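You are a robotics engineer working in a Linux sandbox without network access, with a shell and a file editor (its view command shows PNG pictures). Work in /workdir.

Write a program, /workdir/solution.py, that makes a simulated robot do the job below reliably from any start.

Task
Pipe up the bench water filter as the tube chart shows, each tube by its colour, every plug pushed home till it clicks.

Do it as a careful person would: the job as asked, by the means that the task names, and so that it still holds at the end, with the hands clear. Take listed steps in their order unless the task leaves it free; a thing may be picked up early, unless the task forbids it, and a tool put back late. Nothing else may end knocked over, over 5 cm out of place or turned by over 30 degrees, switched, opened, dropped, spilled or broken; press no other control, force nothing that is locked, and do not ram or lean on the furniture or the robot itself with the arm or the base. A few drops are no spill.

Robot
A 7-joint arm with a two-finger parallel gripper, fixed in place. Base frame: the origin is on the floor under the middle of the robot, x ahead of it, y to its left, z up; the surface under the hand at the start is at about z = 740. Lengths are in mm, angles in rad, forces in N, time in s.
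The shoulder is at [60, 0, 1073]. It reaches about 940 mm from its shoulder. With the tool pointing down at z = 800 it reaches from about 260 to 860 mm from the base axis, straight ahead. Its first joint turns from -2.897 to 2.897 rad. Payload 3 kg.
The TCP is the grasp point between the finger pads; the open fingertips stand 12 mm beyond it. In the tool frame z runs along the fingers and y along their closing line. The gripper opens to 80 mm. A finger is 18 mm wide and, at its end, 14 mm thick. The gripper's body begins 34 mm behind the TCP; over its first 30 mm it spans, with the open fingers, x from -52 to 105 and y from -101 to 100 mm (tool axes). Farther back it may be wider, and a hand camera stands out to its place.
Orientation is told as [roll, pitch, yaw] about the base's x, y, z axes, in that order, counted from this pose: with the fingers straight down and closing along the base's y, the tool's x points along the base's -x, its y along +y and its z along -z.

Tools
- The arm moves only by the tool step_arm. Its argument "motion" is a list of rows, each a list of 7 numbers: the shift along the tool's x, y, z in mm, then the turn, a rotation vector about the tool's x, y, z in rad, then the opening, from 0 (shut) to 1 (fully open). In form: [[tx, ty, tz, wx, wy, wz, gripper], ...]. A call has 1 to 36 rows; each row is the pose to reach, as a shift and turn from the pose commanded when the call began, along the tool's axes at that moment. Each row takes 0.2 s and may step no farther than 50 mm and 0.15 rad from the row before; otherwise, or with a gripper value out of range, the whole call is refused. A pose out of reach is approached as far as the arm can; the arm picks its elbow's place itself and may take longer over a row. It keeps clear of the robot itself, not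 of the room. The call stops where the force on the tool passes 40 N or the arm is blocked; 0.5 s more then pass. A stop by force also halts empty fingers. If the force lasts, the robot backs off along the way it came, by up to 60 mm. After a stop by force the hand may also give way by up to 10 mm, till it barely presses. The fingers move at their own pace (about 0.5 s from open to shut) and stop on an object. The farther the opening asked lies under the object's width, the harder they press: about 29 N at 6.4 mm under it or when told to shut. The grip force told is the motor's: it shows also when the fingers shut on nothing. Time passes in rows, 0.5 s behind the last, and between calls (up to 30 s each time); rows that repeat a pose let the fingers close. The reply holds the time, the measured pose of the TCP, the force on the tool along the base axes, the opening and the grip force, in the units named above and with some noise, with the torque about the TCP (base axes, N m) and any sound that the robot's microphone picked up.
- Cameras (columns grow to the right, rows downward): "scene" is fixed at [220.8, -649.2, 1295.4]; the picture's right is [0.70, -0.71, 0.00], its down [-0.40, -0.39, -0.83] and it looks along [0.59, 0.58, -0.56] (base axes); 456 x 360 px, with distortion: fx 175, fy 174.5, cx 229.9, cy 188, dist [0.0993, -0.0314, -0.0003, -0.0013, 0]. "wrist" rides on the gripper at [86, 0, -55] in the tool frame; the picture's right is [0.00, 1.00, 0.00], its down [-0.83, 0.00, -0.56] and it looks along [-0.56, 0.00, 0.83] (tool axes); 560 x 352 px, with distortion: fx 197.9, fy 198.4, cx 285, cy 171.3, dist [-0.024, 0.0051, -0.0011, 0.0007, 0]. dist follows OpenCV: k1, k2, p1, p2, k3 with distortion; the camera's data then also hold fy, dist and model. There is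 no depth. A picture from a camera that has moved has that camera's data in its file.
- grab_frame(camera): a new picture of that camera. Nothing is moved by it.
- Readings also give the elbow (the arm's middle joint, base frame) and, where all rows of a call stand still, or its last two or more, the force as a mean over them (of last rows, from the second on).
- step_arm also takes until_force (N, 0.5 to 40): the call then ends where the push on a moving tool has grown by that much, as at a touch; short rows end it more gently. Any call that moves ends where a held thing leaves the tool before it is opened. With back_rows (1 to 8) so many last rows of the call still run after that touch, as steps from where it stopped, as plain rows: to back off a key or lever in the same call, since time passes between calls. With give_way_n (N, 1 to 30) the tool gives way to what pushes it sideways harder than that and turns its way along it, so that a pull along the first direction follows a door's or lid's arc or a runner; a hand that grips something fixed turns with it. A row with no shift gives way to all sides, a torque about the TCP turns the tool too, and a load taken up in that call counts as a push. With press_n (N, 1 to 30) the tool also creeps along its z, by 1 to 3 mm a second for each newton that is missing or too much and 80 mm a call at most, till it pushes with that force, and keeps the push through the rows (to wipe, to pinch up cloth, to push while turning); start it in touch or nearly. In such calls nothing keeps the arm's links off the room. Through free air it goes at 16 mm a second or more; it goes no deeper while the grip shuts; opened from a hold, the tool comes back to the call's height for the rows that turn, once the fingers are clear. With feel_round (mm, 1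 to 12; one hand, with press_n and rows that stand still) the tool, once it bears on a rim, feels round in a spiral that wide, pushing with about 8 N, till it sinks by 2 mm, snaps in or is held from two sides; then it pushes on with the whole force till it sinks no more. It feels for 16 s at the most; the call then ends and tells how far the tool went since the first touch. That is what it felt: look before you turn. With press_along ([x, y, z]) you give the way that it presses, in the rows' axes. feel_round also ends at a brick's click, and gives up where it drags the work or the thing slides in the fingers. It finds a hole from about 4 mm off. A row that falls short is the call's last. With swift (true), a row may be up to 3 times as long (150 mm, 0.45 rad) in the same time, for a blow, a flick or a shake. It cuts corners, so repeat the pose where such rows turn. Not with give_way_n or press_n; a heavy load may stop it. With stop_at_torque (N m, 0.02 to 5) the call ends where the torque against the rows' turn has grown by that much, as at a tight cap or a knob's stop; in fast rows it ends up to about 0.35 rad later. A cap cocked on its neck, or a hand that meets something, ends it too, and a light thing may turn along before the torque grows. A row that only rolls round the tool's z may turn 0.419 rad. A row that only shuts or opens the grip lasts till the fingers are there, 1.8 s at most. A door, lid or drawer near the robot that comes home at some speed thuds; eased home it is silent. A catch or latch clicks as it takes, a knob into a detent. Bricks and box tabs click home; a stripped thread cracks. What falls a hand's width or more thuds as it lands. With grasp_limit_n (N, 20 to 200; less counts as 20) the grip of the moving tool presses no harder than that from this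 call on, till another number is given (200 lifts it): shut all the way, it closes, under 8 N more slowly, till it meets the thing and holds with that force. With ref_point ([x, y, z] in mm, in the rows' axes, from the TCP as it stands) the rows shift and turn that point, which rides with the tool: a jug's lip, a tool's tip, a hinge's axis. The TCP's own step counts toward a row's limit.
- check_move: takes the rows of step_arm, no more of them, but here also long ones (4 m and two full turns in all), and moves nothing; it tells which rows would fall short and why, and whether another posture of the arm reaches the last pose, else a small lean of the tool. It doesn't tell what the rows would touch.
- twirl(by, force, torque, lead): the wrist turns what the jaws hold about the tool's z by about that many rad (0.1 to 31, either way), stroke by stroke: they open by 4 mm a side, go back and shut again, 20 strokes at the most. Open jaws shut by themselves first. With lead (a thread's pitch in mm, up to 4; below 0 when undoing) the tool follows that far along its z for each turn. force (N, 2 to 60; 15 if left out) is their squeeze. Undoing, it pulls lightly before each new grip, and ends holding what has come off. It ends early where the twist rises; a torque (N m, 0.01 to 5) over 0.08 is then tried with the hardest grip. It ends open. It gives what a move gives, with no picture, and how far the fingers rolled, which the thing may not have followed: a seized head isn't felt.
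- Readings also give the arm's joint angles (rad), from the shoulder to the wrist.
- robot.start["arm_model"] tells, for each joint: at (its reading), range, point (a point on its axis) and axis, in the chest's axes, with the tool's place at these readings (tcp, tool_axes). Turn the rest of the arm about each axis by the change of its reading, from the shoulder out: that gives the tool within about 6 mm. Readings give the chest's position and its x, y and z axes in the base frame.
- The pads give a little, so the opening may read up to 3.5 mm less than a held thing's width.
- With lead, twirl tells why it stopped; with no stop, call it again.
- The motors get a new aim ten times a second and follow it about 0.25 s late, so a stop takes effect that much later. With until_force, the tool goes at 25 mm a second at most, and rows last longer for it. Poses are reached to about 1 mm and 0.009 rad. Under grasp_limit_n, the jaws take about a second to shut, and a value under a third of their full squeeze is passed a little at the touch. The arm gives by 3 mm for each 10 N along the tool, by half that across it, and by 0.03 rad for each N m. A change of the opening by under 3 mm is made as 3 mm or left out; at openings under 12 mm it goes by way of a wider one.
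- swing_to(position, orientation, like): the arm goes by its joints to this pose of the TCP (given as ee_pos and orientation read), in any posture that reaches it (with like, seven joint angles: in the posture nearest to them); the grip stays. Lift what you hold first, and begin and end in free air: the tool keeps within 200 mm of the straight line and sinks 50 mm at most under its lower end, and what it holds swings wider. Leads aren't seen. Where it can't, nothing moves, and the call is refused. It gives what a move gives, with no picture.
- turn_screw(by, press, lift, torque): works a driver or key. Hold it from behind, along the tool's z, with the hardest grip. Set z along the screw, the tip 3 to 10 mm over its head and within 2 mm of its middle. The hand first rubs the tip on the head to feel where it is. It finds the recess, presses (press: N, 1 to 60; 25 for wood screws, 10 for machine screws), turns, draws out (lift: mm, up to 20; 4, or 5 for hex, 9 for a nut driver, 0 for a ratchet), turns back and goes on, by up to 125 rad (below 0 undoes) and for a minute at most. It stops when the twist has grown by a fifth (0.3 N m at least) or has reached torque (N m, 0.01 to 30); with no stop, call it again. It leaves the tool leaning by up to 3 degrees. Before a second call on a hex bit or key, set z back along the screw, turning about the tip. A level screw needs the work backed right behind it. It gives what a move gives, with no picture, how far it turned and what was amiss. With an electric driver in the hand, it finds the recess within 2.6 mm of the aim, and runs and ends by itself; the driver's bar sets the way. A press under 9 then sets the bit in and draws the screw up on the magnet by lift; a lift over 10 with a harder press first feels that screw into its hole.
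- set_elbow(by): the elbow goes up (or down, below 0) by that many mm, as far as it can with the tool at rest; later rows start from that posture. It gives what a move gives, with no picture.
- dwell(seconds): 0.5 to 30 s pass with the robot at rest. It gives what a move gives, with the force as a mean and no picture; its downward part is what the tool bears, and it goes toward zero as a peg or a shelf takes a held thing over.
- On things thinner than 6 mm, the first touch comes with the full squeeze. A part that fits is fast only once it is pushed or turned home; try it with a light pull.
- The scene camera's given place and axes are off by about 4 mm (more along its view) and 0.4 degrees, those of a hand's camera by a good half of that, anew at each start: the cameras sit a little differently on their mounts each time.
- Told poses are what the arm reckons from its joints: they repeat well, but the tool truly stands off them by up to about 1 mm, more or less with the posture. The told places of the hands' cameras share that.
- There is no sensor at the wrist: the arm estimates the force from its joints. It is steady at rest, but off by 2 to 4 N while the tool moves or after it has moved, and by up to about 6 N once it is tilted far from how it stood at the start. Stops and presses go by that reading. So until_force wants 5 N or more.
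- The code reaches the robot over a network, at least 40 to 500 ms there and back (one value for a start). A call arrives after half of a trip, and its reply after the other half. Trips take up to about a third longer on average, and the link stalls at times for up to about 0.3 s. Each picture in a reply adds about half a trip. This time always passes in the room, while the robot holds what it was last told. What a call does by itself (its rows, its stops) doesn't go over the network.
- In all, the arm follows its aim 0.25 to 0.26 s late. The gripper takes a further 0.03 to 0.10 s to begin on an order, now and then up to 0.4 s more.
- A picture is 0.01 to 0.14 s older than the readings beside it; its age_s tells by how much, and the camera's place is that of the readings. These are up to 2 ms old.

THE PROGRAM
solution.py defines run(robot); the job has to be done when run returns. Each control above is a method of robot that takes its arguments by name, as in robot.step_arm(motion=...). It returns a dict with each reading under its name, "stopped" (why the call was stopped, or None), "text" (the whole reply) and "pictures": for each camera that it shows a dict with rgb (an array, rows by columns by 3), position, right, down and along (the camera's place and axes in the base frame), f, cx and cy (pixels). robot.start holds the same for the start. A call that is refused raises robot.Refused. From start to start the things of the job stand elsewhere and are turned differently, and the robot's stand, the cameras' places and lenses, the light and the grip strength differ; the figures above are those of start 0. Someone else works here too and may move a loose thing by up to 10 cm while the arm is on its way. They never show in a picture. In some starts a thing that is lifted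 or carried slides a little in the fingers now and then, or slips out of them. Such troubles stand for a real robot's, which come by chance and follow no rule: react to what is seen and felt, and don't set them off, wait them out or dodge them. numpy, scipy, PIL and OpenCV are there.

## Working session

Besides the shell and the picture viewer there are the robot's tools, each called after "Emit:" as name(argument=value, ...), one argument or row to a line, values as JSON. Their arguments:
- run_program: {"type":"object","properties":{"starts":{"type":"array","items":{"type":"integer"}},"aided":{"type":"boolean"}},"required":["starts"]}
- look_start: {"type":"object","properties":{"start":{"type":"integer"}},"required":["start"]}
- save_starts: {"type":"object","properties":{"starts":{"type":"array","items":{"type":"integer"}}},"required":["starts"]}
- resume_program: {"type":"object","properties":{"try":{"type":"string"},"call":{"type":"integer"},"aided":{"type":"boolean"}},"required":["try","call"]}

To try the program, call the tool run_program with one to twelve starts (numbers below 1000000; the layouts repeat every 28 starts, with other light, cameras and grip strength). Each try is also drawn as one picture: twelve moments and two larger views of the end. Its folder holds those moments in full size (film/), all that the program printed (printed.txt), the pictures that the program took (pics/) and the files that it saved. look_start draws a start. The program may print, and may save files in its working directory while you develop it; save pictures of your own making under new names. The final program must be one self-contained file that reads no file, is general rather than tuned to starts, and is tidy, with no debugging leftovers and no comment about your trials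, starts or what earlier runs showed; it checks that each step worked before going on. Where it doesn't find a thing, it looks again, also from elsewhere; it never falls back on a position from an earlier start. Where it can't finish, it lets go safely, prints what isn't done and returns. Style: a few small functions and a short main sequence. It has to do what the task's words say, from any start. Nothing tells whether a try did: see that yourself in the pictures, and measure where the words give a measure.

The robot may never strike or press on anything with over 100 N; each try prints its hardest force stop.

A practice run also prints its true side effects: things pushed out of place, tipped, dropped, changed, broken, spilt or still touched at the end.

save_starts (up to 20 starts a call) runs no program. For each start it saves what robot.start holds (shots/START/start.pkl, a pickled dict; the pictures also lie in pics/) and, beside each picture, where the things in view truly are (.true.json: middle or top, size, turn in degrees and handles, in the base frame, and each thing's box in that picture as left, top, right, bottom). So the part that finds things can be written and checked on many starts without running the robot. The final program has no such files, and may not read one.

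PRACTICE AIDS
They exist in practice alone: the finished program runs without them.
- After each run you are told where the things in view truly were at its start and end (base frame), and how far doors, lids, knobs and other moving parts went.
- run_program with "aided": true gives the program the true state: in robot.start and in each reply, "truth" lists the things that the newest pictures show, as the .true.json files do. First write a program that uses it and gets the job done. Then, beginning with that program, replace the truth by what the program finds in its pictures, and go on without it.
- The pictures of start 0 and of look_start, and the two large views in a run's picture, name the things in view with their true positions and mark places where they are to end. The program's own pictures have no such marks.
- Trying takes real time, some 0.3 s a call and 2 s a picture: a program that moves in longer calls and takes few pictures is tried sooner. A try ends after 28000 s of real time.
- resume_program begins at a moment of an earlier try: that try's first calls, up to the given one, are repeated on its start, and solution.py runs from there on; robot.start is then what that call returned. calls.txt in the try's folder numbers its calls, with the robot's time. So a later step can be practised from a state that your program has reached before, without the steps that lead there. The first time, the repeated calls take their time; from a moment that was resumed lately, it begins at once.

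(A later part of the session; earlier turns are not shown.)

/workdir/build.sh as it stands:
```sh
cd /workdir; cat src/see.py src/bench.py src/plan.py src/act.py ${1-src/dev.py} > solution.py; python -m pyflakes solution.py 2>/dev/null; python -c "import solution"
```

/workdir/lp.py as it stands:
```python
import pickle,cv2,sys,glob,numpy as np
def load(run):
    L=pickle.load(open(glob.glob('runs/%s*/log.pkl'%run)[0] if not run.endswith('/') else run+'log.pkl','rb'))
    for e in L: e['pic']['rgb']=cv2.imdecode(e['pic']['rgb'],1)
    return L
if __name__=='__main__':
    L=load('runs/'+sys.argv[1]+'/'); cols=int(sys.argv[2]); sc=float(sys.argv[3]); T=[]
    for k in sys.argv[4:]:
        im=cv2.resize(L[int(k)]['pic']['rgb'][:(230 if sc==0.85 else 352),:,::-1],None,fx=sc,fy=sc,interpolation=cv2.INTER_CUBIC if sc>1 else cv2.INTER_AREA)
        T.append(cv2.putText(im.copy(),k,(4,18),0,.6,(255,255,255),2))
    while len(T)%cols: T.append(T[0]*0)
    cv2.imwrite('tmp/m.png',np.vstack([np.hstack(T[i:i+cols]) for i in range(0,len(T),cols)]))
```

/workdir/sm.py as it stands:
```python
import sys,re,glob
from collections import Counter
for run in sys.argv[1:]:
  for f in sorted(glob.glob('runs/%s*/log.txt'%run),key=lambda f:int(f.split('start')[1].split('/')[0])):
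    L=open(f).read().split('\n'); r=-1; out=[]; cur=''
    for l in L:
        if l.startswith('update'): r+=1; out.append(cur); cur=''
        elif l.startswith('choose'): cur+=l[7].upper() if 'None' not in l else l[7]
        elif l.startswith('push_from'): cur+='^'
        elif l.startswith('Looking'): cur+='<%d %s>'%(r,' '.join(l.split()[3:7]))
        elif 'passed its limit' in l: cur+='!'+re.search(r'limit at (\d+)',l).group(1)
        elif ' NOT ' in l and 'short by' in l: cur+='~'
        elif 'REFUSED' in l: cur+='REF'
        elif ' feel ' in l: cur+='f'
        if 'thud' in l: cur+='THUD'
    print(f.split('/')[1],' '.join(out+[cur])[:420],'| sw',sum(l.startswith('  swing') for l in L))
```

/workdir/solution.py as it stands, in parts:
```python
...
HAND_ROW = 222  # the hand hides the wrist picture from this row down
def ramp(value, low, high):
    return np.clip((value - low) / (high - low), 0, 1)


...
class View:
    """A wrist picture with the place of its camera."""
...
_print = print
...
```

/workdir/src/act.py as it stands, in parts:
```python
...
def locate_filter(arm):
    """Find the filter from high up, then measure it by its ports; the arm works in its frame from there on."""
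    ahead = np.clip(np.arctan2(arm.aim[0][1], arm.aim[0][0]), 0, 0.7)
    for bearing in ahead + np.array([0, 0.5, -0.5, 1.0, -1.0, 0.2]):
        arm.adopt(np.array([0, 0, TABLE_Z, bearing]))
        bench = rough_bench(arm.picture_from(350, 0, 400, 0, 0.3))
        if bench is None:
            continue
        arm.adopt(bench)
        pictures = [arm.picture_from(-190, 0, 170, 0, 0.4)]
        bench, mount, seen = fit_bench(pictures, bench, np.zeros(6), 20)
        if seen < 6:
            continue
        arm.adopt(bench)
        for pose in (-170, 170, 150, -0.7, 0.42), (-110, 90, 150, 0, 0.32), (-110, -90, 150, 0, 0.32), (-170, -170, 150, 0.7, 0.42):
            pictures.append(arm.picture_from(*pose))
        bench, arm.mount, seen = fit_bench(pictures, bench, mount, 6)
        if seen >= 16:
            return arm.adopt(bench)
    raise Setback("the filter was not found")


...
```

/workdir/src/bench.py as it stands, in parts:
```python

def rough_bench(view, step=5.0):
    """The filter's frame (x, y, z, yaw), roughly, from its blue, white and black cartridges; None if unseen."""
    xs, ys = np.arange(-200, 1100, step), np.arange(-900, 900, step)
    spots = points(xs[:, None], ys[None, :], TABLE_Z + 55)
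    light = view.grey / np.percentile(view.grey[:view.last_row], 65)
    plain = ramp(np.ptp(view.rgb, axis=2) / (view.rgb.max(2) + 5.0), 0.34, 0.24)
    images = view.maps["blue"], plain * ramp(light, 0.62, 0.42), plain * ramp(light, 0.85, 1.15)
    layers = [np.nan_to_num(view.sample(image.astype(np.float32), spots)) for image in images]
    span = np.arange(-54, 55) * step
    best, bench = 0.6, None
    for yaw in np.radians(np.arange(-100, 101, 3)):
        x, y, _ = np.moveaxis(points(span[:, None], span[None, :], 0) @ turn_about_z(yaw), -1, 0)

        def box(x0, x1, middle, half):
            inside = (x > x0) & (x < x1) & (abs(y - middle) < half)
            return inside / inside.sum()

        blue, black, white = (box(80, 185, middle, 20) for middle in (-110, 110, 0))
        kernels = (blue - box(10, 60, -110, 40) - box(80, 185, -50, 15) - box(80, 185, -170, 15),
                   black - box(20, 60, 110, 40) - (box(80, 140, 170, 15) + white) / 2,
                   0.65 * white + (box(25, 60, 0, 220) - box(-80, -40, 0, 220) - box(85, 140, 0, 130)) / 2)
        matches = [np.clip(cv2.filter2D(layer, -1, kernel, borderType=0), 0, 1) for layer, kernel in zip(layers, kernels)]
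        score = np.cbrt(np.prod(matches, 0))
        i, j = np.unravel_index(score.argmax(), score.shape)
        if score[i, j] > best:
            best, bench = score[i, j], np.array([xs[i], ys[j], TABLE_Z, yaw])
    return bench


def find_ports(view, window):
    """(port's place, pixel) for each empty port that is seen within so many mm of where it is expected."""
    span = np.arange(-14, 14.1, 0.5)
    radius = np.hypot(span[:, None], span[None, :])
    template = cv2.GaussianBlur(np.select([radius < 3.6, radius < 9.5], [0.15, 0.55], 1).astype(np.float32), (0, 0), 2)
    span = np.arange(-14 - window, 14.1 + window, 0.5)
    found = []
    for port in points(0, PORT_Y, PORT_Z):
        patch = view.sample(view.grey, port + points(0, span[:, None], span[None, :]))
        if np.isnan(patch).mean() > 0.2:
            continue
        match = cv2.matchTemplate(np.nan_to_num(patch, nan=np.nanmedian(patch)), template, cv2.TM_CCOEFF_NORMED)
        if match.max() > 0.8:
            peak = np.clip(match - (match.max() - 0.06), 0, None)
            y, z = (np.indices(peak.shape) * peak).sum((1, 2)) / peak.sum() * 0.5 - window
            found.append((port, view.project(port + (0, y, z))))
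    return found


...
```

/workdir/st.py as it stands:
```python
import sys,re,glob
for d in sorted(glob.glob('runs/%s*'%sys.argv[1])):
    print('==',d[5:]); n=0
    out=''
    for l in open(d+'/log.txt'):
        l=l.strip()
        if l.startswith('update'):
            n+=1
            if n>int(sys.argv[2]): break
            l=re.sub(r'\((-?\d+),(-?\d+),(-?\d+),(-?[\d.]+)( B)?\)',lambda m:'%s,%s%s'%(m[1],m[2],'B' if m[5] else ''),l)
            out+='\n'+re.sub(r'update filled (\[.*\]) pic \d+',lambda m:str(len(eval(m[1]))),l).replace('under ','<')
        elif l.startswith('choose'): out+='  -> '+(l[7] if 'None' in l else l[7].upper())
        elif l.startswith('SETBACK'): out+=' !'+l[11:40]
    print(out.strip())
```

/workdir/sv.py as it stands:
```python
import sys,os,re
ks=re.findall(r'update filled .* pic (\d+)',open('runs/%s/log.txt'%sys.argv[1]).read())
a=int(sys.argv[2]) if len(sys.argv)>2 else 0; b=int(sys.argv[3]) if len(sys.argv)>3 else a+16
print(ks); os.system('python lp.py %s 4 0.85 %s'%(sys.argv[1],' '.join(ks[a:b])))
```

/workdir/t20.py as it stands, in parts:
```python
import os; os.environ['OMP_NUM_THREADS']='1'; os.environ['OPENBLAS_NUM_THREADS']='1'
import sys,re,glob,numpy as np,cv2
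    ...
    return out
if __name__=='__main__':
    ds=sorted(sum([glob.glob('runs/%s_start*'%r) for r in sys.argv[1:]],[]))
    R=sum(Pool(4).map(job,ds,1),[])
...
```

Emit:
save_starts(
  starts=[1060,1061,1062,1063,1064,1065,1066,1067,1068,1069,1070,1071,1072,1073,1074,1075,1076,1077,1078,1079],
)

```text
shots/1060: start.pkl, pics/000_scene.true.json, pics/000_wrist.true.json
shots/1061: start.pkl, pics/000_scene.true.json, pics/000_wrist.true.json
shots/1062: start.pkl, pics/000_scene.true.json, pics/000_wrist.true.json
shots/1063: start.pkl, pics/000_scene.true.json, pics/000_wrist.true.json
shots/1064: start.pkl, pics/000_scene.true.json, pics/000_wrist.true.json
shots/1065: start.pkl, pics/000_scene.true.json, pics/000_wrist.true.json
shots/1066: start.pkl, pics/000_scene.true.json, pics/000_wrist.true.json
shots/1067: start.pkl, pics/000_scene.true.json, pics/000_wrist.true.json
shots/1068: start.pkl, pics/000_scene.true.json, pics/000_wrist.true.json
shots/1069: start.pkl, pics/000_scene.true.json, pics/000_wrist.true.json
shots/1070: start.pkl, pics/000_scene.true.json, pics/000_wrist.true.json
shots/1071: start.pkl, pics/000_scene.true.json, pics/000_wrist.true.json
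shots/1072: start.pkl, pics/000_scene.true.json, pics/000_wrist.true.json
shots/1073: start.pkl, pics/000_scene.true.json, pics/000_wrist.true.json
shots/1074: start.pkl, pics/000_scene.true.json, pics/000_wrist.true.json
shots/1075: start.pkl, pics/000_scene.true.json, pics/000_wrist.true.json
shots/1076: start.pkl, pics/000_scene.true.json, pics/000_wrist.true.json
shots/1077: start.pkl, pics/000_scene.true.json, pics/000_wrist.true.json
shots/1078: start.pkl, pics/000_scene.true.json, pics/000_wrist.true.json
shots/1079: start.pkl, pics/000_scene.true.json, pics/000_wrist.true.json
```

Emit:
save_starts(
  starts=[1080,1081,1082,1083,1084,1085,1086,1087,1088,1089,1090,1091,1092,1093,1094,1095,1096,1097,1098,1099],
)

```text
shots/1080: start.pkl, pics/000_scene.true.json, pics/000_wrist.true.json
shots/1081: start.pkl, pics/000_scene.true.json, pics/000_wrist.true.json
shots/1082: start.pkl, pics/000_scene.true.json, pics/000_wrist.true.json
shots/1083: start.pkl, pics/000_scene.true.json, pics/000_wrist.true.json
shots/1084: start.pkl, pics/000_scene.true.json, pics/000_wrist.true.json
shots/1085: start.pkl, pics/000_scene.true.json, pics/000_wrist.true.json
shots/1086: start.pkl, pics/000_scene.true.json, pics/000_wrist.true.json
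shots/1087: start.pkl, pics/000_scene.true.json, pics/000_wrist.true.json
shots/1088: start.pkl, pics/000_scene.true.json, pics/000_wrist.true.json
shots/1089: start.pkl, pics/000_scene.true.json, pics/000_wrist.true.json
shots/1090: start.pkl, pics/000_scene.true.json, pics/000_wrist.true.json
shots/1091: start.pkl, pics/000_scene.true.json, pics/000_wrist.true.json
shots/1092: start.pkl, pics/000_scene.true.json, pics/000_wrist.true.json
shots/1093: start.pkl, pics/000_scene.true.json, pics/000_wrist.true.json
shots/1094: start.pkl, pics/000_scene.true.json, pics/000_wrist.true.json
shots/1095: start.pkl, pics/000_scene.true.json, pics/000_wrist.true.json
shots/1096: start.pkl, pics/000_scene.true.json, pics/000_wrist.true.json
shots/1097: start.pkl, pics/000_scene.true.json, pics/000_wrist.true.json
shots/1098: start.pkl, pics/000_scene.true.json, pics/000_wrist.true.json
shots/1099: start.pkl, pics/000_scene.true.json, pics/000_wrist.true.json
```

```bash
cd /workdir && cat > t22.py <<'E'
import glob,json,numpy as np,cv2,re,pickle
import solution as S
seen={}
for d in sorted(glob.glob('runs/0*_start*'))+glob.glob('shots/*'):
    n=int(re.search(r'(\d+)$',d).group(1))
    if glob.glob(d+'/pics/000_wrist.png') and not re.match(r'runs/0(36|37|28|29|30)',d): seen.setdefault(n,d)
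R=[]
for n,d in sorted(seen.items()):
    rgb=cv2.imread(d+'/pics/000_wrist.png')[:,:,::-1].copy(); j=json.load(open(d+'/pics/000_wrist.json'))
    if np.array(j['position'])[2]<1000: continue
    ch=-np.diff(np.log(rgb.astype(np.float32)+6),axis=2)
    top=ch[:222].reshape(-1,2); g=rgb[:222].mean(2).ravel()
    ok=(np.linalg.norm(top-(0.08,0.25),axis=1)<0.35)&(g>60); c=np.median(top[ok],0)
    for _ in range(5): ok=np.linalg.norm(top-c,axis=1)<0.07; c=top[ok].mean(0)
    plain=np.linalg.norm(ch-(0.08,0.22),axis=2)<0.2; used=np.median(ch[plain],0)
    grey=rgb.astype(np.float32).mean(2); hp=(grey-cv2.GaussianBlur(grey,(0,0),1.5))[:222].ravel()
    fine=np.abs(grey-cv2.GaussianBlur(grey,(0,0),1.0))[:222]; coarse=np.abs(grey-cv2.GaussianBlur(grey,(0,0),3.0))[:222]
    R.append((n,*c,*(used-c),np.median(g[ok]),1.48*np.median(abs(hp[ok])),np.percentile(fine,99.5)/np.percentile(coarse,99.5),(rgb[:222].max(2)>=254).mean()))
R=np.array(R); np.save('tmp/light.npy',R); pickle.dump(seen,open('tmp/seen.pkl','wb')); P=S._print
P(len(R))
for i,name in enumerate('rg gb used-rg used-gb bright noise sharp clip'.split(),1):
    o=np.argsort(R[:,i]); P(name,np.percentile(R[:,i],[0,5,50,95,100]).round(2),'low',R[o[:4],0].astype(int),'high',R[o[-4:],0].astype(int))
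P(R[R[:,0]==124])
E
python t22.py
```

```text
181
rg [-0.01  0.04  0.09  0.14  0.2 ] low [1016 1013  120 1014] high [1009 1098 1019 1058]
gb [0.08 0.18 0.25 0.3  0.34] low [ 125 1016 1014 1017] high [1056  175  174  124]
used-rg [-0.01 -0.01 -0.   -0.    0.  ] low [  53 1031 1090 1066] high [1053 1086 1014 1020]
used-gb [-0.06 -0.04 -0.02 -0.01  0.  ] low [1083   19 1033  101] high [1000 1086   13  125]
bright [106.33 122.   147.33 182.   203.33] low [1027  114 1013    3] high [ 147   13 1011 1053]
noise [0.64 0.82 1.38 2.24 2.47] low [  3 107 115  23] high [  24 1018 1021   37]
sharp [0.28 0.31 0.4  0.52 0.87] low [1088 1005    0    9] high [1061 1098 1099    1]
clip [0.   0.   0.   0.02 0.18] low [0 2 3 4] high [1005 1070  147 1053]
[[124.     0.14   0.34  -0.01  -0.04 127.67   1.69   0.32   0.  ]]
```

```bash
cd /workdir && cat > t23.py <<'E'
import os; os.environ['OMP_NUM_THREADS']='1'; os.environ['OPENBLAS_NUM_THREADS']='1'
import sys,re,glob,pickle,inspect,numpy as np,cv2
cv2.setNumThreads(1)
import solution as S
from multiprocessing import Pool
P=S._print
src=open('src/bench.py').read().split('def find_ports')[0].replace('best, bench = 0.6, None','best, bench = 0.0, None').replace('    return bench\n','    return bench, best\n')
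a=src.index('    light = '); b=src.index('    layers = ')
VAR={'old':src[a:b],
'new':'''    light, blue = view.rgb / np.percentile(view.rgb[:view.last_row], 75, axis=(0, 1)), view.maps["blue"]
    images = blue, ramp(light.max(2), 0.6, 0.42), ramp(light[..., 2], 1.0, 1.25) * (1 - blue)
'''}
F={}
for k,v in VAR.items():
    g=dict(vars(S)); exec(src[:a]+v+src[b:],g); F[k]=g['rough_bench']
def tint(rgb,gain):
    return np.clip(rgb*np.array(gain),0,255).astype(np.uint8)
AUG={'none':(1,1,1),'warm':(1.08,1,0.9),'cold':(0.92,1,1.15),'bright':(1.35,1.35,1.35),'dark':(0.7,0.7,0.7)}
def job(arg):
    d,aug=arg
    L=pickle.load(open(d+'/log.pkl','rb')); e=L[0]; p=dict(e['pic']); p['rgb']=tint(cv2.imdecode(p['rgb'],1),AUG[aug])
    true=L[-1]['bench'] if len(L)>8 else None; v=S.View(p); out=[]
    for k in F:
        b,s=F[k](v); err=0 if true is None else np.linalg.norm(b[:2]-true[:2])+200*abs(b[3]-true[3])
        out+= [s,err]
    return out
if __name__=='__main__':
    ds=sorted(sum([glob.glob('runs/%s_start*'%r) for r in ('034','035','038','039')],[]))
    for aug in AUG:
        use=ds if aug=='none' else ds[::3]
        R=np.array(Pool(2).map(job,[(d,aug) for d in use],1))
        for i,k in enumerate(F): P(aug,k,'score',np.percentile(R[:,2*i],[0,10,50]).round(2),'err',np.percentile(R[:,2*i+1],[50,90,100]).round(0),use[R[:,2*i].argmin()][5:],flush=True)
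E
time python t23.py
```

```text
none old score [0.56 0.83 0.94] err [ 8. 13. 16.] 039_start124
none new score [0.88 0.94 0.98] err [ 8. 13. 17.] 039_start147
warm old score [0.   0.01 0.28] err [ 12. 148. 470.] 039_start174
warm new score [0.85 0.91 0.96] err [ 9. 14. 17.] 039_start147
cold old score [0.9  0.92 0.94] err [ 8. 14. 15.] 035_start100
cold new score [0.91 0.92 0.95] err [ 9. 14. 17.] 035_start100
bright old score [0.51 0.66 0.89] err [ 8. 11. 14.] 039_start124
bright new score [0.66 0.82 0.89] err [ 9. 14. 18.] 039_start147
dark old score [0.62 0.75 0.95] err [10. 14. 15.] 039_start124
dark new score [0.87 0.93 0.97] err [ 9. 14. 17.] 039_start147
real	1m18.971s
user	2m33.258s
sys	0m1.638s
```

```bash
cd /workdir && python - <<'E'
def sub(path, old, new):
    s=open(path).read(); assert s.count(old)==1,(path,old,s.count(old)); open(path,'w').write(s.replace(old,new))
s=open('src/bench.py').read(); a=s.index('    light = '); b=s.index('    layers = ')
open('src/bench.py','w').write(s[:a]+'''    light, bluish = view.rgb / np.percentile(view.rgb[:HAND_ROW], 75, axis=(0, 1)), view.maps["blue"]
    images = bluish, ramp(light.max(2), 0.6, 0.42), ramp(light[..., 2], 1.0, 1.25) * (1 - bluish)
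'''+s[b:])
sub('src/act.py','np.array([0, 0.5, -0.5, 1.0, -1.0, 0.2])','np.array([0, 0.5, 1.0, 0.25, -0.5, -1.0])')
E
sh build.sh; cat > t24.py <<'E'
import numpy as np
from lp import load
import solution as S
L=load('runs/039_start124/')
for k in range(6): S._print(k,S.rough_bench(S.View(L[k]['pic'])))
E
python t24.py
```

```text
0 [585.   305.   740.     0.77]
1 [580.   305.   740.     0.77]
2 [590.   300.   740.     0.77]
3 [575.   310.   740.     0.77]
4 [590.   310.   740.     0.77]
5 [585.   305.   740.     0.77]
```

Emit:
run_program(
  starts=[124,1058,1016,1013,1014,1027,1053,1011,1021,1088,1005,1019],
  aided=false,
)

```text
start 124: the program ran to its end; ended at 617 s after 299 calls; force stops 0; side effects: none; picture: runs/045_start124/film.png
truly, at the start (base frame, mm): red tube middle [259.0, 407.0, 744.0]; red tube plug middle [320.0, 497.0, 748.0], turned -64.0 degrees; red tube plug middle [368.0, 398.0, 748.0], turned -64.0 degrees; yellow tube middle [467.0, 150.0, 746.0]; yellow tube plug middle [493.0, 252.0, 748.0], turned -46.0 degrees; yellow tube plug middle [563.0, 193.0, 748.0], turned -36.0 degrees; green tube middle [520.0, 91.0, 744.0]; green tube plug middle [525.0, 202.0, 748.0], turned -32.0 degrees; green tube plug middle [616.0, 141.0, 748.0], turned -32.0 degrees; blue tube middle [762.0, -15.0, 744.0]; blue tube plug middle [729.0, 89.0, 748.0], turned -13.0 degrees; blue tube plug middle [836.0, 65.0, 748.0], turned -12.0 degrees
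truly, at the end (base frame, mm): red tube middle [438.0, 315.0, 772.0]; red tube plug middle [439.0, 439.0, 780.0], turned -45.0 degrees; red tube plug middle [561.0, 317.0, 780.0], turned -45.0 degrees; yellow tube middle [478.0, 273.0, 770.0]; yellow tube plug middle [484.0, 395.0, 780.0], turned -45.0 degrees; yellow tube plug middle [599.0, 279.0, 780.0], turned -45.0 degrees; green tube middle [517.0, 235.0, 768.0]; green tube plug middle [522.0, 356.0, 780.0], turned -45.0 degrees; green tube plug middle [639.0, 239.0, 780.0], turned -45.0 degrees; blue tube middle [632.0, 112.0, 770.0]; blue tube plug middle [677.0, 201.0, 780.0], turned -45.0 degrees; blue tube plug middle [722.0, 156.0, 780.0], turned -45.0 degrees
All eight plugs have clicked home. | setbacks 0 shifts 4 behind 0

start 1058: the program ran to its end; ended at 660 s after 290 calls; force stops 0; side effects: none; picture: runs/045_start1058/film.png
truly, at the start (base frame, mm): red tube middle [362.0, 129.0, 745.0]; red tube plug middle [480.0, 166.0, 748.0], turned -100.0 degrees; red tube plug middle [410.0, 18.0, 749.0], turned -127.0 degrees; yellow tube middle [414.0, 21.0, 744.0]; yellow tube plug middle [480.0, 111.0, 748.0], turned -67.0 degrees; yellow tube plug middle [526.0, -7.0, 748.0], turned -76.0 degrees; green tube middle [409.0, -118.0, 744.0]; green tube plug middle [502.0, -60.0, 748.0], turned -89.0 degrees; green tube plug middle [505.0, -170.0, 748.0], turned -89.0 degrees; blue tube middle [514.0, -358.0, 744.0]; blue tube plug middle [589.0, -278.0, 748.0], turned -74.0 degrees; blue tube plug middle [620.0, -384.0, 748.0], turned -73.0 degrees
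truly, at the end (base frame, mm): red tube middle [532.0, 63.0, 772.0]; red tube plug middle [621.0, 150.0, 780.0], turned -90.0 degrees; red tube plug middle [621.0, -23.0, 780.0], turned -90.0 degrees; yellow tube middle [531.0, 3.0, 770.0]; yellow tube plug middle [621.0, 87.0, 780.0], turned -90.0 degrees; yellow tube plug middle [621.0, -77.0, 780.0], turned -90.0 degrees; green tube middle [532.0, -50.0, 768.0]; green tube plug middle [621.0, 33.0, 780.0], turned -90.0 degrees; green tube plug middle [621.0, -133.0, 780.0], turned -91.0 degrees; blue tube middle [526.0, -218.0, 770.0]; blue tube plug middle [621.0, -187.0, 780.0], turned -91.0 degrees; blue tube plug middle [621.0, -250.0, 780.0], turned -90.0 degrees
All eight plugs have clicked home. | setbacks 0 shifts 4 behind 0

start 1016: the program ran to its end; ended at 691 s after 336 calls; force stops 0; side effects: none; picture: runs/045_start1016/film.png
truly, at the start (base frame, mm): red tube middle [156.0, 310.0, 744.0]; red tube plug middle [191.0, 414.0, 748.0], turned -50.0 degrees; red tube plug middle [268.0, 323.0, 748.0], turned -55.0 degrees; yellow tube middle [210.0, 392.0, 744.0]; yellow tube plug middle [278.0, 478.0, 748.0], turned -69.0 degrees; yellow tube plug middle [318.0, 376.0, 748.0], turned -68.0 degrees; green tube middle [373.0, 212.0, 746.0]; green tube plug middle [391.0, 317.0, 748.0], turned -42.0 degrees; green tube plug middle [475.0, 254.0, 748.0], turned -39.0 degrees; blue tube middle [435.0, 186.0, 744.0]; blue tube plug middle [472.0, 289.0, 748.0], turned -50.0 degrees; blue tube plug middle [543.0, 204.0, 748.0], turned -50.0 degrees
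truly, at the end (base frame, mm): red tube middle [296.0, 386.0, 772.0]; red tube plug middle [298.0, 510.0, 780.0], turned -45.0 degrees; red tube plug middle [420.0, 388.0, 780.0], turned -45.0 degrees; yellow tube middle [337.0, 344.0, 769.0]; yellow tube plug middle [342.0, 465.0, 780.0], turned -44.0 degrees; yellow tube plug middle [458.0, 349.0, 780.0], turned -46.0 degrees; green tube middle [375.0, 306.0, 767.0]; green tube plug middle [380.0, 427.0, 780.0], turned -45.0 degrees; green tube plug middle [497.0, 309.0, 780.0], turned -46.0 degrees; blue tube middle [491.0, 183.0, 769.0]; blue tube plug middle [536.0, 272.0, 780.0], turned -45.0 degrees; blue tube plug middle [581.0, 227.0, 780.0], turned -45.0 degrees
All eight plugs have clicked home. | setbacks 3 shifts 4 behind 0

start 1013: the program ran to its end; ended at 612 s after 277 calls; force stops 0; side effects: none; picture: runs/045_start1013/film.png
truly, at the start (base frame, mm): red tube middle [152.0, 485.0, 744.0]; red tube plug middle [222.0, 569.0, 748.0], turned -70.0 degrees; red tube plug middle [259.0, 466.0, 748.0], turned -70.0 degrees; yellow tube middle [305.0, 265.0, 744.0]; yellow tube plug middle [317.0, 374.0, 748.0], turned -36.0 degrees; yellow tube plug middle [406.0, 309.0, 748.0], turned -36.0 degrees; green tube middle [386.0, 128.0, 744.0]; green tube plug middle [393.0, 238.0, 748.0], turned -34.0 degrees; green tube plug middle [484.0, 176.0, 748.0], turned -34.0 degrees; blue tube middle [651.0, 120.0, 747.0]; blue tube plug middle [732.0, 195.0, 748.0], turned -78.0 degrees; blue tube plug middle [754.0, 87.0, 748.0], turned -78.0 degrees
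truly, at the end (base frame, mm): red tube middle [331.0, 351.0, 772.0]; red tube plug middle [333.0, 474.0, 780.0], turned -45.0 degrees; red tube plug middle [455.0, 352.0, 780.0], turned -46.0 degrees; yellow tube middle [372.0, 308.0, 770.0]; yellow tube plug middle [378.0, 430.0, 780.0], turned -45.0 degrees; yellow tube plug middle [493.0, 314.0, 780.0], turned -46.0 degrees; green tube middle [411.0, 270.0, 768.0]; green tube plug middle [416.0, 392.0, 780.0], turned -44.0 degrees; green tube plug middle [533.0, 274.0, 780.0], turned -45.0 degrees; blue tube middle [527.0, 146.0, 772.0]; blue tube plug middle [571.0, 236.0, 780.0], turned -46.0 degrees; blue tube plug middle [616.0, 192.0, 780.0], turned -45.0 degrees
All eight plugs have clicked home. | setbacks 0 shifts 3 behind 0

start 1014: the program ran to its end; ended at 514 s after 266 calls; force stops 0; side effects: none; picture: runs/045_start1014/film.png
truly, at the start (base frame, mm): red tube middle [191.0, 491.0, 744.0]; red tube plug middle [274.0, 562.0, 748.0], turned -80.0 degrees; red tube plug middle [293.0, 453.0, 748.0], turned -80.0 degrees; yellow tube middle [328.0, 381.0, 744.0]; yellow tube plug middle [347.0, 489.0, 748.0], turned -40.0 degrees; yellow tube plug middle [431.0, 417.0, 748.0], turned -40.0 degrees; green tube middle [418.0, 283.0, 744.0]; green tube plug middle [460.0, 384.0, 748.0], turned -53.0 degrees; green tube plug middle [527.0, 296.0, 748.0], turned -52.0 degrees; blue tube middle [451.0, 117.0, 742.0]; blue tube plug middle [496.0, 217.0, 748.0], turned -55.0 degrees; blue tube plug middle [560.0, 127.0, 748.0], turned -55.0 degrees
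truly, at the end (base frame, mm): red tube middle [402.0, 421.0, 773.0]; red tube plug middle [404.0, 545.0, 780.0], turned -45.0 degrees; red tube plug middle [526.0, 423.0, 780.0], turned -45.0 degrees; yellow tube middle [443.0, 379.0, 770.0]; yellow tube plug middle [448.0, 501.0, 780.0], turned -45.0 degrees; yellow tube plug middle [564.0, 385.0, 780.0], turned -45.0 degrees; green tube middle [482.0, 341.0, 768.0]; green tube plug middle [486.0, 462.0, 780.0], turned -45.0 degrees; green tube plug middle [604.0, 345.0, 780.0], turned -46.0 degrees; blue tube middle [597.0, 218.0, 769.0]; blue tube plug middle [642.0, 307.0, 780.0], turned -45.0 degrees; blue tube plug middle [686.0, 262.0, 780.0], turned -45.0 degrees
All eight plugs have clicked home. | setbacks 0 shifts 3 behind 0

start 1027: the program ran to its end; ended at 564 s after 254 calls; force stops 0; side effects: none; picture: runs/045_start1027/film.png
truly, at the start (base frame, mm): red tube middle [293.0, 224.0, 743.0]; red tube plug middle [266.0, 330.0, 748.0], turned -16.0 degrees; red tube plug middle [373.0, 298.0, 748.0], turned -17.0 degrees; yellow tube middle [322.0, 362.0, 745.0]; yellow tube plug middle [385.0, 447.0, 748.0], turned -65.0 degrees; yellow tube plug middle [431.0, 347.0, 748.0], turned -65.0 degrees; green tube middle [477.0, 126.0, 744.0]; green tube plug middle [477.0, 235.0, 748.0], turned -31.0 degrees; green tube plug middle [572.0, 179.0, 748.0], turned -30.0 degrees; blue tube middle [563.0, 29.0, 744.0]; blue tube plug middle [604.0, 131.0, 748.0], turned -52.0 degrees; blue tube plug middle [671.0, 44.0, 748.0], turned -52.0 degrees
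truly, at the end (base frame, mm): red tube middle [403.0, 350.0, 773.0]; red tube plug middle [404.0, 474.0, 780.0], turned -45.0 degrees; red tube plug middle [526.0, 352.0, 780.0], turned -45.0 degrees; yellow tube middle [441.0, 312.0, 771.0]; yellow tube plug middle [448.0, 430.0, 780.0], turned -45.0 degrees; yellow tube plug middle [564.0, 314.0, 780.0], turned -46.0 degrees; green tube middle [482.0, 270.0, 767.0]; green tube plug middle [487.0, 392.0, 780.0], turned -45.0 degrees; green tube plug middle [604.0, 274.0, 780.0], turned -46.0 degrees; blue tube middle [597.0, 147.0, 770.0]; blue tube plug middle [642.0, 236.0, 780.0], turned -45.0 degrees; blue tube plug middle [687.0, 192.0, 780.0], turned -45.0 degrees
All eight plugs have clicked home. | setbacks 0 shifts 2 behind 0

start 1053: the program ran to its end; ended at 557 s after 269 calls; force stops 0; side effects: none; picture: runs/045_start1053/film.png
truly, at the start (base frame, mm): red tube middle [285.0, 467.0, 744.0]; red tube plug middle [358.0, 548.0, 748.0], turned -72.0 degrees; red tube plug middle [392.0, 443.0, 748.0], turned -72.0 degrees; yellow tube middle [454.0, 224.0, 746.0]; yellow tube plug middle [500.0, 317.0, 748.0], turned -57.0 degrees; yellow tube plug middle [554.0, 252.0, 748.0], turned -44.0 degrees; green tube middle [456.0, 288.0, 744.0]; green tube plug middle [481.0, 393.0, 748.0], turned -45.0 degrees; green tube plug middle [562.0, 319.0, 748.0], turned -44.0 degrees; blue tube middle [676.0, 40.0, 744.0]; blue tube plug middle [665.0, 148.0, 748.0], turned -24.0 degrees; blue tube plug middle [765.0, 103.0, 748.0], turned -24.0 degrees
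truly, at the end (base frame, mm): red tube middle [438.0, 386.0, 772.0]; red tube plug middle [439.0, 510.0, 780.0], turned -45.0 degrees; red tube plug middle [561.0, 388.0, 780.0], turned -45.0 degrees; yellow tube middle [478.0, 344.0, 770.0]; yellow tube plug middle [484.0, 465.0, 780.0], turned -45.0 degrees; yellow tube plug middle [600.0, 349.0, 780.0], turned -45.0 degrees; green tube middle [517.0, 305.0, 767.0]; green tube plug middle [522.0, 427.0, 780.0], turned -44.0 degrees; green tube plug middle [639.0, 310.0, 780.0], turned -45.0 degrees; blue tube middle [632.0, 183.0, 770.0]; blue tube plug middle [677.0, 271.0, 780.0], turned -46.0 degrees; blue tube plug middle [722.0, 227.0, 780.0], turned -45.0 degrees
All eight plugs have clicked home. | setbacks 0 shifts 3 behind 0

start 1011: the program ran to its end; ended at 581 s after 244 calls; force stops 0; side effects: none; picture: runs/045_start1011/film.png
truly, at the start (base frame, mm): red tube middle [305.0, 414.0, 745.0]; red tube plug middle [359.0, 513.0, 748.0], turned -58.0 degrees; red tube plug middle [416.0, 405.0, 749.0], turned -65.0 degrees; yellow tube middle [427.0, 378.0, 744.0]; yellow tube plug middle [420.0, 487.0, 748.0], turned -27.0 degrees; yellow tube plug middle [519.0, 438.0, 748.0], turned -27.0 degrees; green tube middle [541.0, 254.0, 744.0]; green tube plug middle [554.0, 362.0, 748.0], turned -37.0 degrees; green tube plug middle [642.0, 296.0, 748.0], turned -37.0 degrees; blue tube middle [613.0, 135.0, 744.0]; blue tube plug middle [662.0, 233.0, 748.0], turned -56.0 degrees; blue tube plug middle [722.0, 142.0, 748.0], turned -56.0 degrees
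truly, at the end (base frame, mm): red tube middle [438.0, 457.0, 773.0]; red tube plug middle [439.0, 581.0, 780.0], turned -45.0 degrees; red tube plug middle [561.0, 458.0, 780.0], turned -45.0 degrees; yellow tube middle [478.0, 415.0, 771.0]; yellow tube plug middle [484.0, 536.0, 780.0], turned -45.0 degrees; yellow tube plug middle [599.0, 420.0, 780.0], turned -45.0 degrees; green tube middle [517.0, 376.0, 768.0]; green tube plug middle [522.0, 498.0, 780.0], turned -45.0 degrees; green tube plug middle [639.0, 381.0, 780.0], turned -45.0 degrees; blue tube middle [632.0, 253.0, 770.0]; blue tube plug middle [677.0, 342.0, 780.0], turned -45.0 degrees; blue tube plug middle [722.0, 298.0, 780.0], turned -45.0 degrees
All eight plugs have clicked home. | setbacks 0 shifts 2 behind 0

start 1021: the program ran to its end; ended at 604 s after 292 calls; force stops 0; side effects: none; picture: runs/045_start1021/film.png
truly, at the start (base frame, mm): red tube middle [235.0, 519.0, 744.0]; red tube plug middle [281.0, 618.0, 748.0], turned -55.0 degrees; red tube plug middle [344.0, 528.0, 748.0], turned -55.0 degrees; yellow tube middle [363.0, 379.0, 744.0]; yellow tube plug middle [429.0, 467.0, 748.0], turned -68.0 degrees; yellow tube plug middle [471.0, 365.0, 748.0], turned -68.0 degrees; green tube middle [530.0, 191.0, 747.0]; green tube plug middle [470.0, 271.0, 748.0], turned 6.0 degrees; green tube plug middle [537.0, 293.0, 748.0], turned 26.0 degrees; blue tube middle [577.0, 107.0, 744.0]; blue tube plug middle [641.0, 186.0, 748.0], turned -71.0 degrees; blue tube plug middle [683.0, 111.0, 748.0], turned -59.0 degrees
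truly, at the end (base frame, mm): red tube middle [402.0, 421.0, 772.0]; red tube plug middle [404.0, 545.0, 780.0], turned -45.0 degrees; red tube plug middle [526.0, 423.0, 780.0], turned -45.0 degrees; yellow tube middle [443.0, 379.0, 769.0]; yellow tube plug middle [448.0, 500.0, 780.0], turned -45.0 degrees; yellow tube plug middle [564.0, 385.0, 780.0], turned -46.0 degrees; green tube middle [482.0, 340.0, 767.0]; green tube plug middle [487.0, 462.0, 780.0], turned -44.0 degrees; green tube plug middle [604.0, 345.0, 780.0], turned -46.0 degrees; blue tube middle [597.0, 218.0, 768.0]; blue tube plug middle [642.0, 307.0, 780.0], turned -45.0 degrees; blue tube plug middle [686.0, 262.0, 780.0], turned -45.0 degrees
All eight plugs have clicked home. | setbacks 0 shifts 4 behind 0

start 1088: the program ran to its end; ended at 618 s after 306 calls; force stops 0; side effects: none; picture: runs/045_start1088/film.png
truly, at the start (base frame, mm): red tube middle [254.0, 529.0, 744.0]; red tube plug middle [317.0, 618.0, 748.0], turned -66.0 degrees; red tube plug middle [363.0, 518.0, 748.0], turned -66.0 degrees; yellow tube middle [391.0, 376.0, 744.0]; yellow tube plug middle [420.0, 481.0, 748.0], turned -46.0 degrees; yellow tube plug middle [497.0, 403.0, 748.0], turned -46.0 degrees; green tube middle [468.0, 269.0, 744.0]; green tube plug middle [513.0, 368.0, 748.0], turned -55.0 degrees; green tube plug middle [577.0, 278.0, 748.0], turned -55.0 degrees; blue tube middle [624.0, 195.0, 744.0]; blue tube plug middle [677.0, 292.0, 748.0], turned -59.0 degrees; blue tube plug middle [734.0, 198.0, 748.0], turned -59.0 degrees
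truly, at the end (base frame, mm): red tube middle [438.0, 456.0, 773.0]; red tube plug middle [439.0, 580.0, 780.0], turned -45.0 degrees; red tube plug middle [561.0, 458.0, 780.0], turned -45.0 degrees; yellow tube middle [478.0, 415.0, 770.0]; yellow tube plug middle [484.0, 536.0, 780.0], turned -45.0 degrees; yellow tube plug middle [599.0, 420.0, 780.0], turned -45.0 degrees; green tube middle [517.0, 376.0, 767.0]; green tube plug middle [522.0, 498.0, 780.0], turned -44.0 degrees; green tube plug middle [639.0, 380.0, 780.0], turned -45.0 degrees; blue tube middle [632.0, 253.0, 770.0]; blue tube plug middle [677.0, 342.0, 780.0], turned -45.0 degrees; blue tube plug middle [722.0, 297.0, 780.0], turned -44.0 degrees
All eight plugs have clicked home. | setbacks 0 shifts 5 behind 0

start 1005: the program ran to its end; ended at 584 s after 289 calls; force stops 0; side effects: none; picture: runs/045_start1005/film.png
truly, at the start (base frame, mm): red tube middle [240.0, 266.0, 744.0]; yellow tube middle [371.0, 137.0, 744.0]; yellow tube plug middle [404.0, 240.0, 748.0], turned -46.0 degrees; yellow tube plug middle [467.0, 175.0, 748.0], turned -37.0 degrees; green tube middle [412.0, 164.0, 746.0]; green tube plug middle [515.0, 224.0, 748.0], turned -89.0 degrees; green tube plug middle [495.0, 81.0, 749.0], turned -105.0 degrees; blue tube middle [569.0, 21.0, 744.0]; blue tube plug middle [647.0, 98.0, 748.0], turned -76.0 degrees; blue tube plug middle [675.0, -9.0, 748.0], turned -76.0 degrees
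truly, at the end (base frame, mm): red tube middle [367.0, 315.0, 773.0]; red tube plug middle [368.0, 439.0, 780.0], turned -45.0 degrees; red tube plug middle [491.0, 317.0, 780.0], turned -45.0 degrees; yellow tube middle [407.0, 273.0, 770.0]; yellow tube plug middle [413.0, 394.0, 780.0], turned -44.0 degrees; yellow tube plug middle [529.0, 279.0, 780.0], turned -46.0 degrees; green tube middle [446.0, 234.0, 768.0]; green tube plug middle [451.0, 356.0, 780.0], turned -44.0 degrees; green tube plug middle [568.0, 239.0, 780.0], turned -46.0 degrees; blue tube middle [562.0, 112.0, 769.0]; blue tube plug middle [607.0, 201.0, 780.0], turned -45.0 degrees; blue tube plug middle [651.0, 156.0, 780.0], turned -45.0 degrees
All eight plugs have clicked home. | setbacks 0 shifts 4 behind 0

start 1019: the program ran to its end; ended at 537 s after 254 calls; force stops 0; side effects: none; picture: runs/045_start1019/film.png
truly, at the start (base frame, mm): red tube middle [261.0, 373.0, 744.0]; red tube plug middle [348.0, 438.0, 748.0], turned -83.0 degrees; red tube plug middle [361.0, 329.0, 748.0], turned -83.0 degrees; yellow tube middle [512.0, 94.0, 744.0]; yellow tube plug middle [522.0, 204.0, 748.0], turned -36.0 degrees; yellow tube plug middle [611.0, 139.0, 748.0], turned -36.0 degrees; green tube middle [546.0, 49.0, 746.0]; green tube plug middle [557.0, 157.0, 748.0], turned -35.0 degrees; green tube plug middle [640.0, 100.0, 748.0], turned -31.0 degrees; blue tube middle [645.0, -117.0, 744.0]; blue tube plug middle [634.0, -8.0, 748.0], turned -24.0 degrees; blue tube plug middle [735.0, -53.0, 748.0], turned -24.0 degrees
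truly, at the end (base frame, mm): red tube middle [438.0, 244.0, 772.0]; red tube plug middle [439.0, 368.0, 780.0], turned -45.0 degrees; red tube plug middle [561.0, 246.0, 780.0], turned -45.0 degrees; yellow tube middle [478.0, 202.0, 769.0]; yellow tube plug middle [484.0, 324.0, 780.0], turned -45.0 degrees; yellow tube plug middle [599.0, 208.0, 780.0], turned -46.0 degrees; green tube middle [517.0, 164.0, 767.0]; green tube plug middle [522.0, 286.0, 780.0], turned -45.0 degrees; green tube plug middle [639.0, 168.0, 780.0], turned -45.0 degrees; blue tube middle [632.0, 41.0, 771.0]; blue tube plug middle [677.0, 130.0, 780.0], turned -46.0 degrees; blue tube plug middle [722.0, 85.0, 780.0], turned -45.0 degrees
All eight plugs have clicked home. | setbacks 0 shifts 2 behind 0
```

```bash
cd /workdir; python sm.py 045; for d in runs/045_start* runs/039_start*; do echo -n "$(grep -c snap $d/log.txt)/$(grep -c thud $d/log.txt) "; done; echo; grep -h "^learn_chart" runs/0[34]*/log.txt | sort | uniq -c; grep -h "^fit_bench" runs/03[4-9]*/log.txt runs/045*/log.txt | sed 's/.*, //' | sort -n | uniq -c | tr '\n' ' '; echo; python st.py 039_start137 12 | cut -c1-170; grep -B4 "place is out of" runs/039_start175/log.txt | cut -c1-220 | head -8; python sv.py 039_start137 0 12
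```

```text
045_start124  r y y Gf G Y Yf Rf R b Bf B  | sw 12
045_start1005  r g G G y Y Y R R b Bf B  | sw 11
045_start1011  r y G G Yf Y R R Bf B  | sw 3
045_start1013 ~~ r y Gf G Y Y Rf R b Bf B  | sw 14
045_start1014  r y b G Gf Y Yf Rf Rf Bf B  | sw 4
045_start1016 ~ r<0 tube slipped out or> y G G<3 fingers did not get> g b G Y Yf<8 plug did not go> Y R R B B  | sw 13
045_start1019 REF r Gf G y Y Y R R B Bf  | sw 10
045_start1021  r y y g G G Y Y Rf R Bf Bf  | sw 9
045_start1027  r y Gf G Y Yf Rf R Bf B  | sw 11
045_start1053  r y g G G Y Y R R Bf Bf  | sw 9
045_start1058  r r y G Gf Y Y R R b Bf B  | sw 10
045_start1088  r r y y G Gf Y Y Rf R b Bf B  | sw 4
8/0 8/0 8/0 8/0 8/0 8/0 8/0 8/0 8/0 8/0 8/0 8/0 0/0 8/0 8/0 8/0 8/0 8/0 8/0 8/0 8/0 8/0 8/0 8/0 
     80 learn_chart rygrygbb
     59 8)      29 32)       7 33)      23 34) 
== 039_start137
0 g -67,-44 -179,-128 | y(<g) -141,-58 -140,34 | r -125,174 -194,260 | b -65,-230 -122,-325  -> r
0 g -68,-44 -179,-128 | y(<g) -141,-58 -140,34 | r -117,360 -118,442 | b -65,-230 -122,-325  -> g
0 g -119,2 -95,-99 | y(<g) -138,-62 -141,33 | r -117,360 -118,442 | b -65,-230 -121,-325  -> G !pick something lies under the
0 g -118,2 -95,-99 | y(<g) -138,-62 -141,34 | r -117,360 -117,443 | b -65,-230 -121,-325  -> G !pick something lies under the
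0 g -119,2 -95,-99 | y(<g) -139,-62 -142,34 | r -117,360 -117,443 | b -65,-230 -121,-325  -> g
0 g -134,7 -131,-171 | y(<g) -138,-62 -142,33 | r -117,360 -118,442 | b -65,-230 -121,-325  -> G !pick something lies under the
0 g -134,7 -131,-171 | y(<g) -138,-62 -142,33 | r -117,360 -117,443 | b -66,-230 -121,-325  -> g
0 g -126,16 -123,-150 | y(<g) -138,-62 -142,33 | r -117,360 -118,442 | b -65,-230 -121,-325  -> y
0 g(<y) -79,78 -184,-30 | y -152,117 -110,257 | r -117,360 -117,443 | b -65,-230 -121,-325  -> y
0 g -62,72 -184,-30 | y(<g) -143,131 -118,321 | r -117,360 -118,442 | b -65,-230 -121,-325  -> g
0 g -142,71 -109,-109 | y -142,132 -118,321 | r -117,360 -118,443 | b -65,-230 -122,-324  -> G
1 g -132,-78 | y -141,132 -118,321 | r -117,360 -117,443 | b -65,-230 -122,-324  -> G
  #263 pic 57
update filled [0, 1, 2, 3, 4, 5, 6] pic 56 b (-110,-285,9,-0.8)
choose blue([-110.3  -284.93    8.82   -0.77    0.  ])
  #264 t585 to [-106.  -289.1  115. ] at [-102.2 -287.7  115.1] F [-0.9 -0.2 -0.2] w 33.1 0.1     NOT [ 0.3  0.4 -0.2  2.2  0.1  0.2  0.1]
SETBACK in pick the place is out of reach
Looking again: the place is out of reach
['8', '11', '14', '18', '22', '25', '29', '32', '35', '38', '41', '46', '51', '56', '61', '66', '71', '74', '79', '84']
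```

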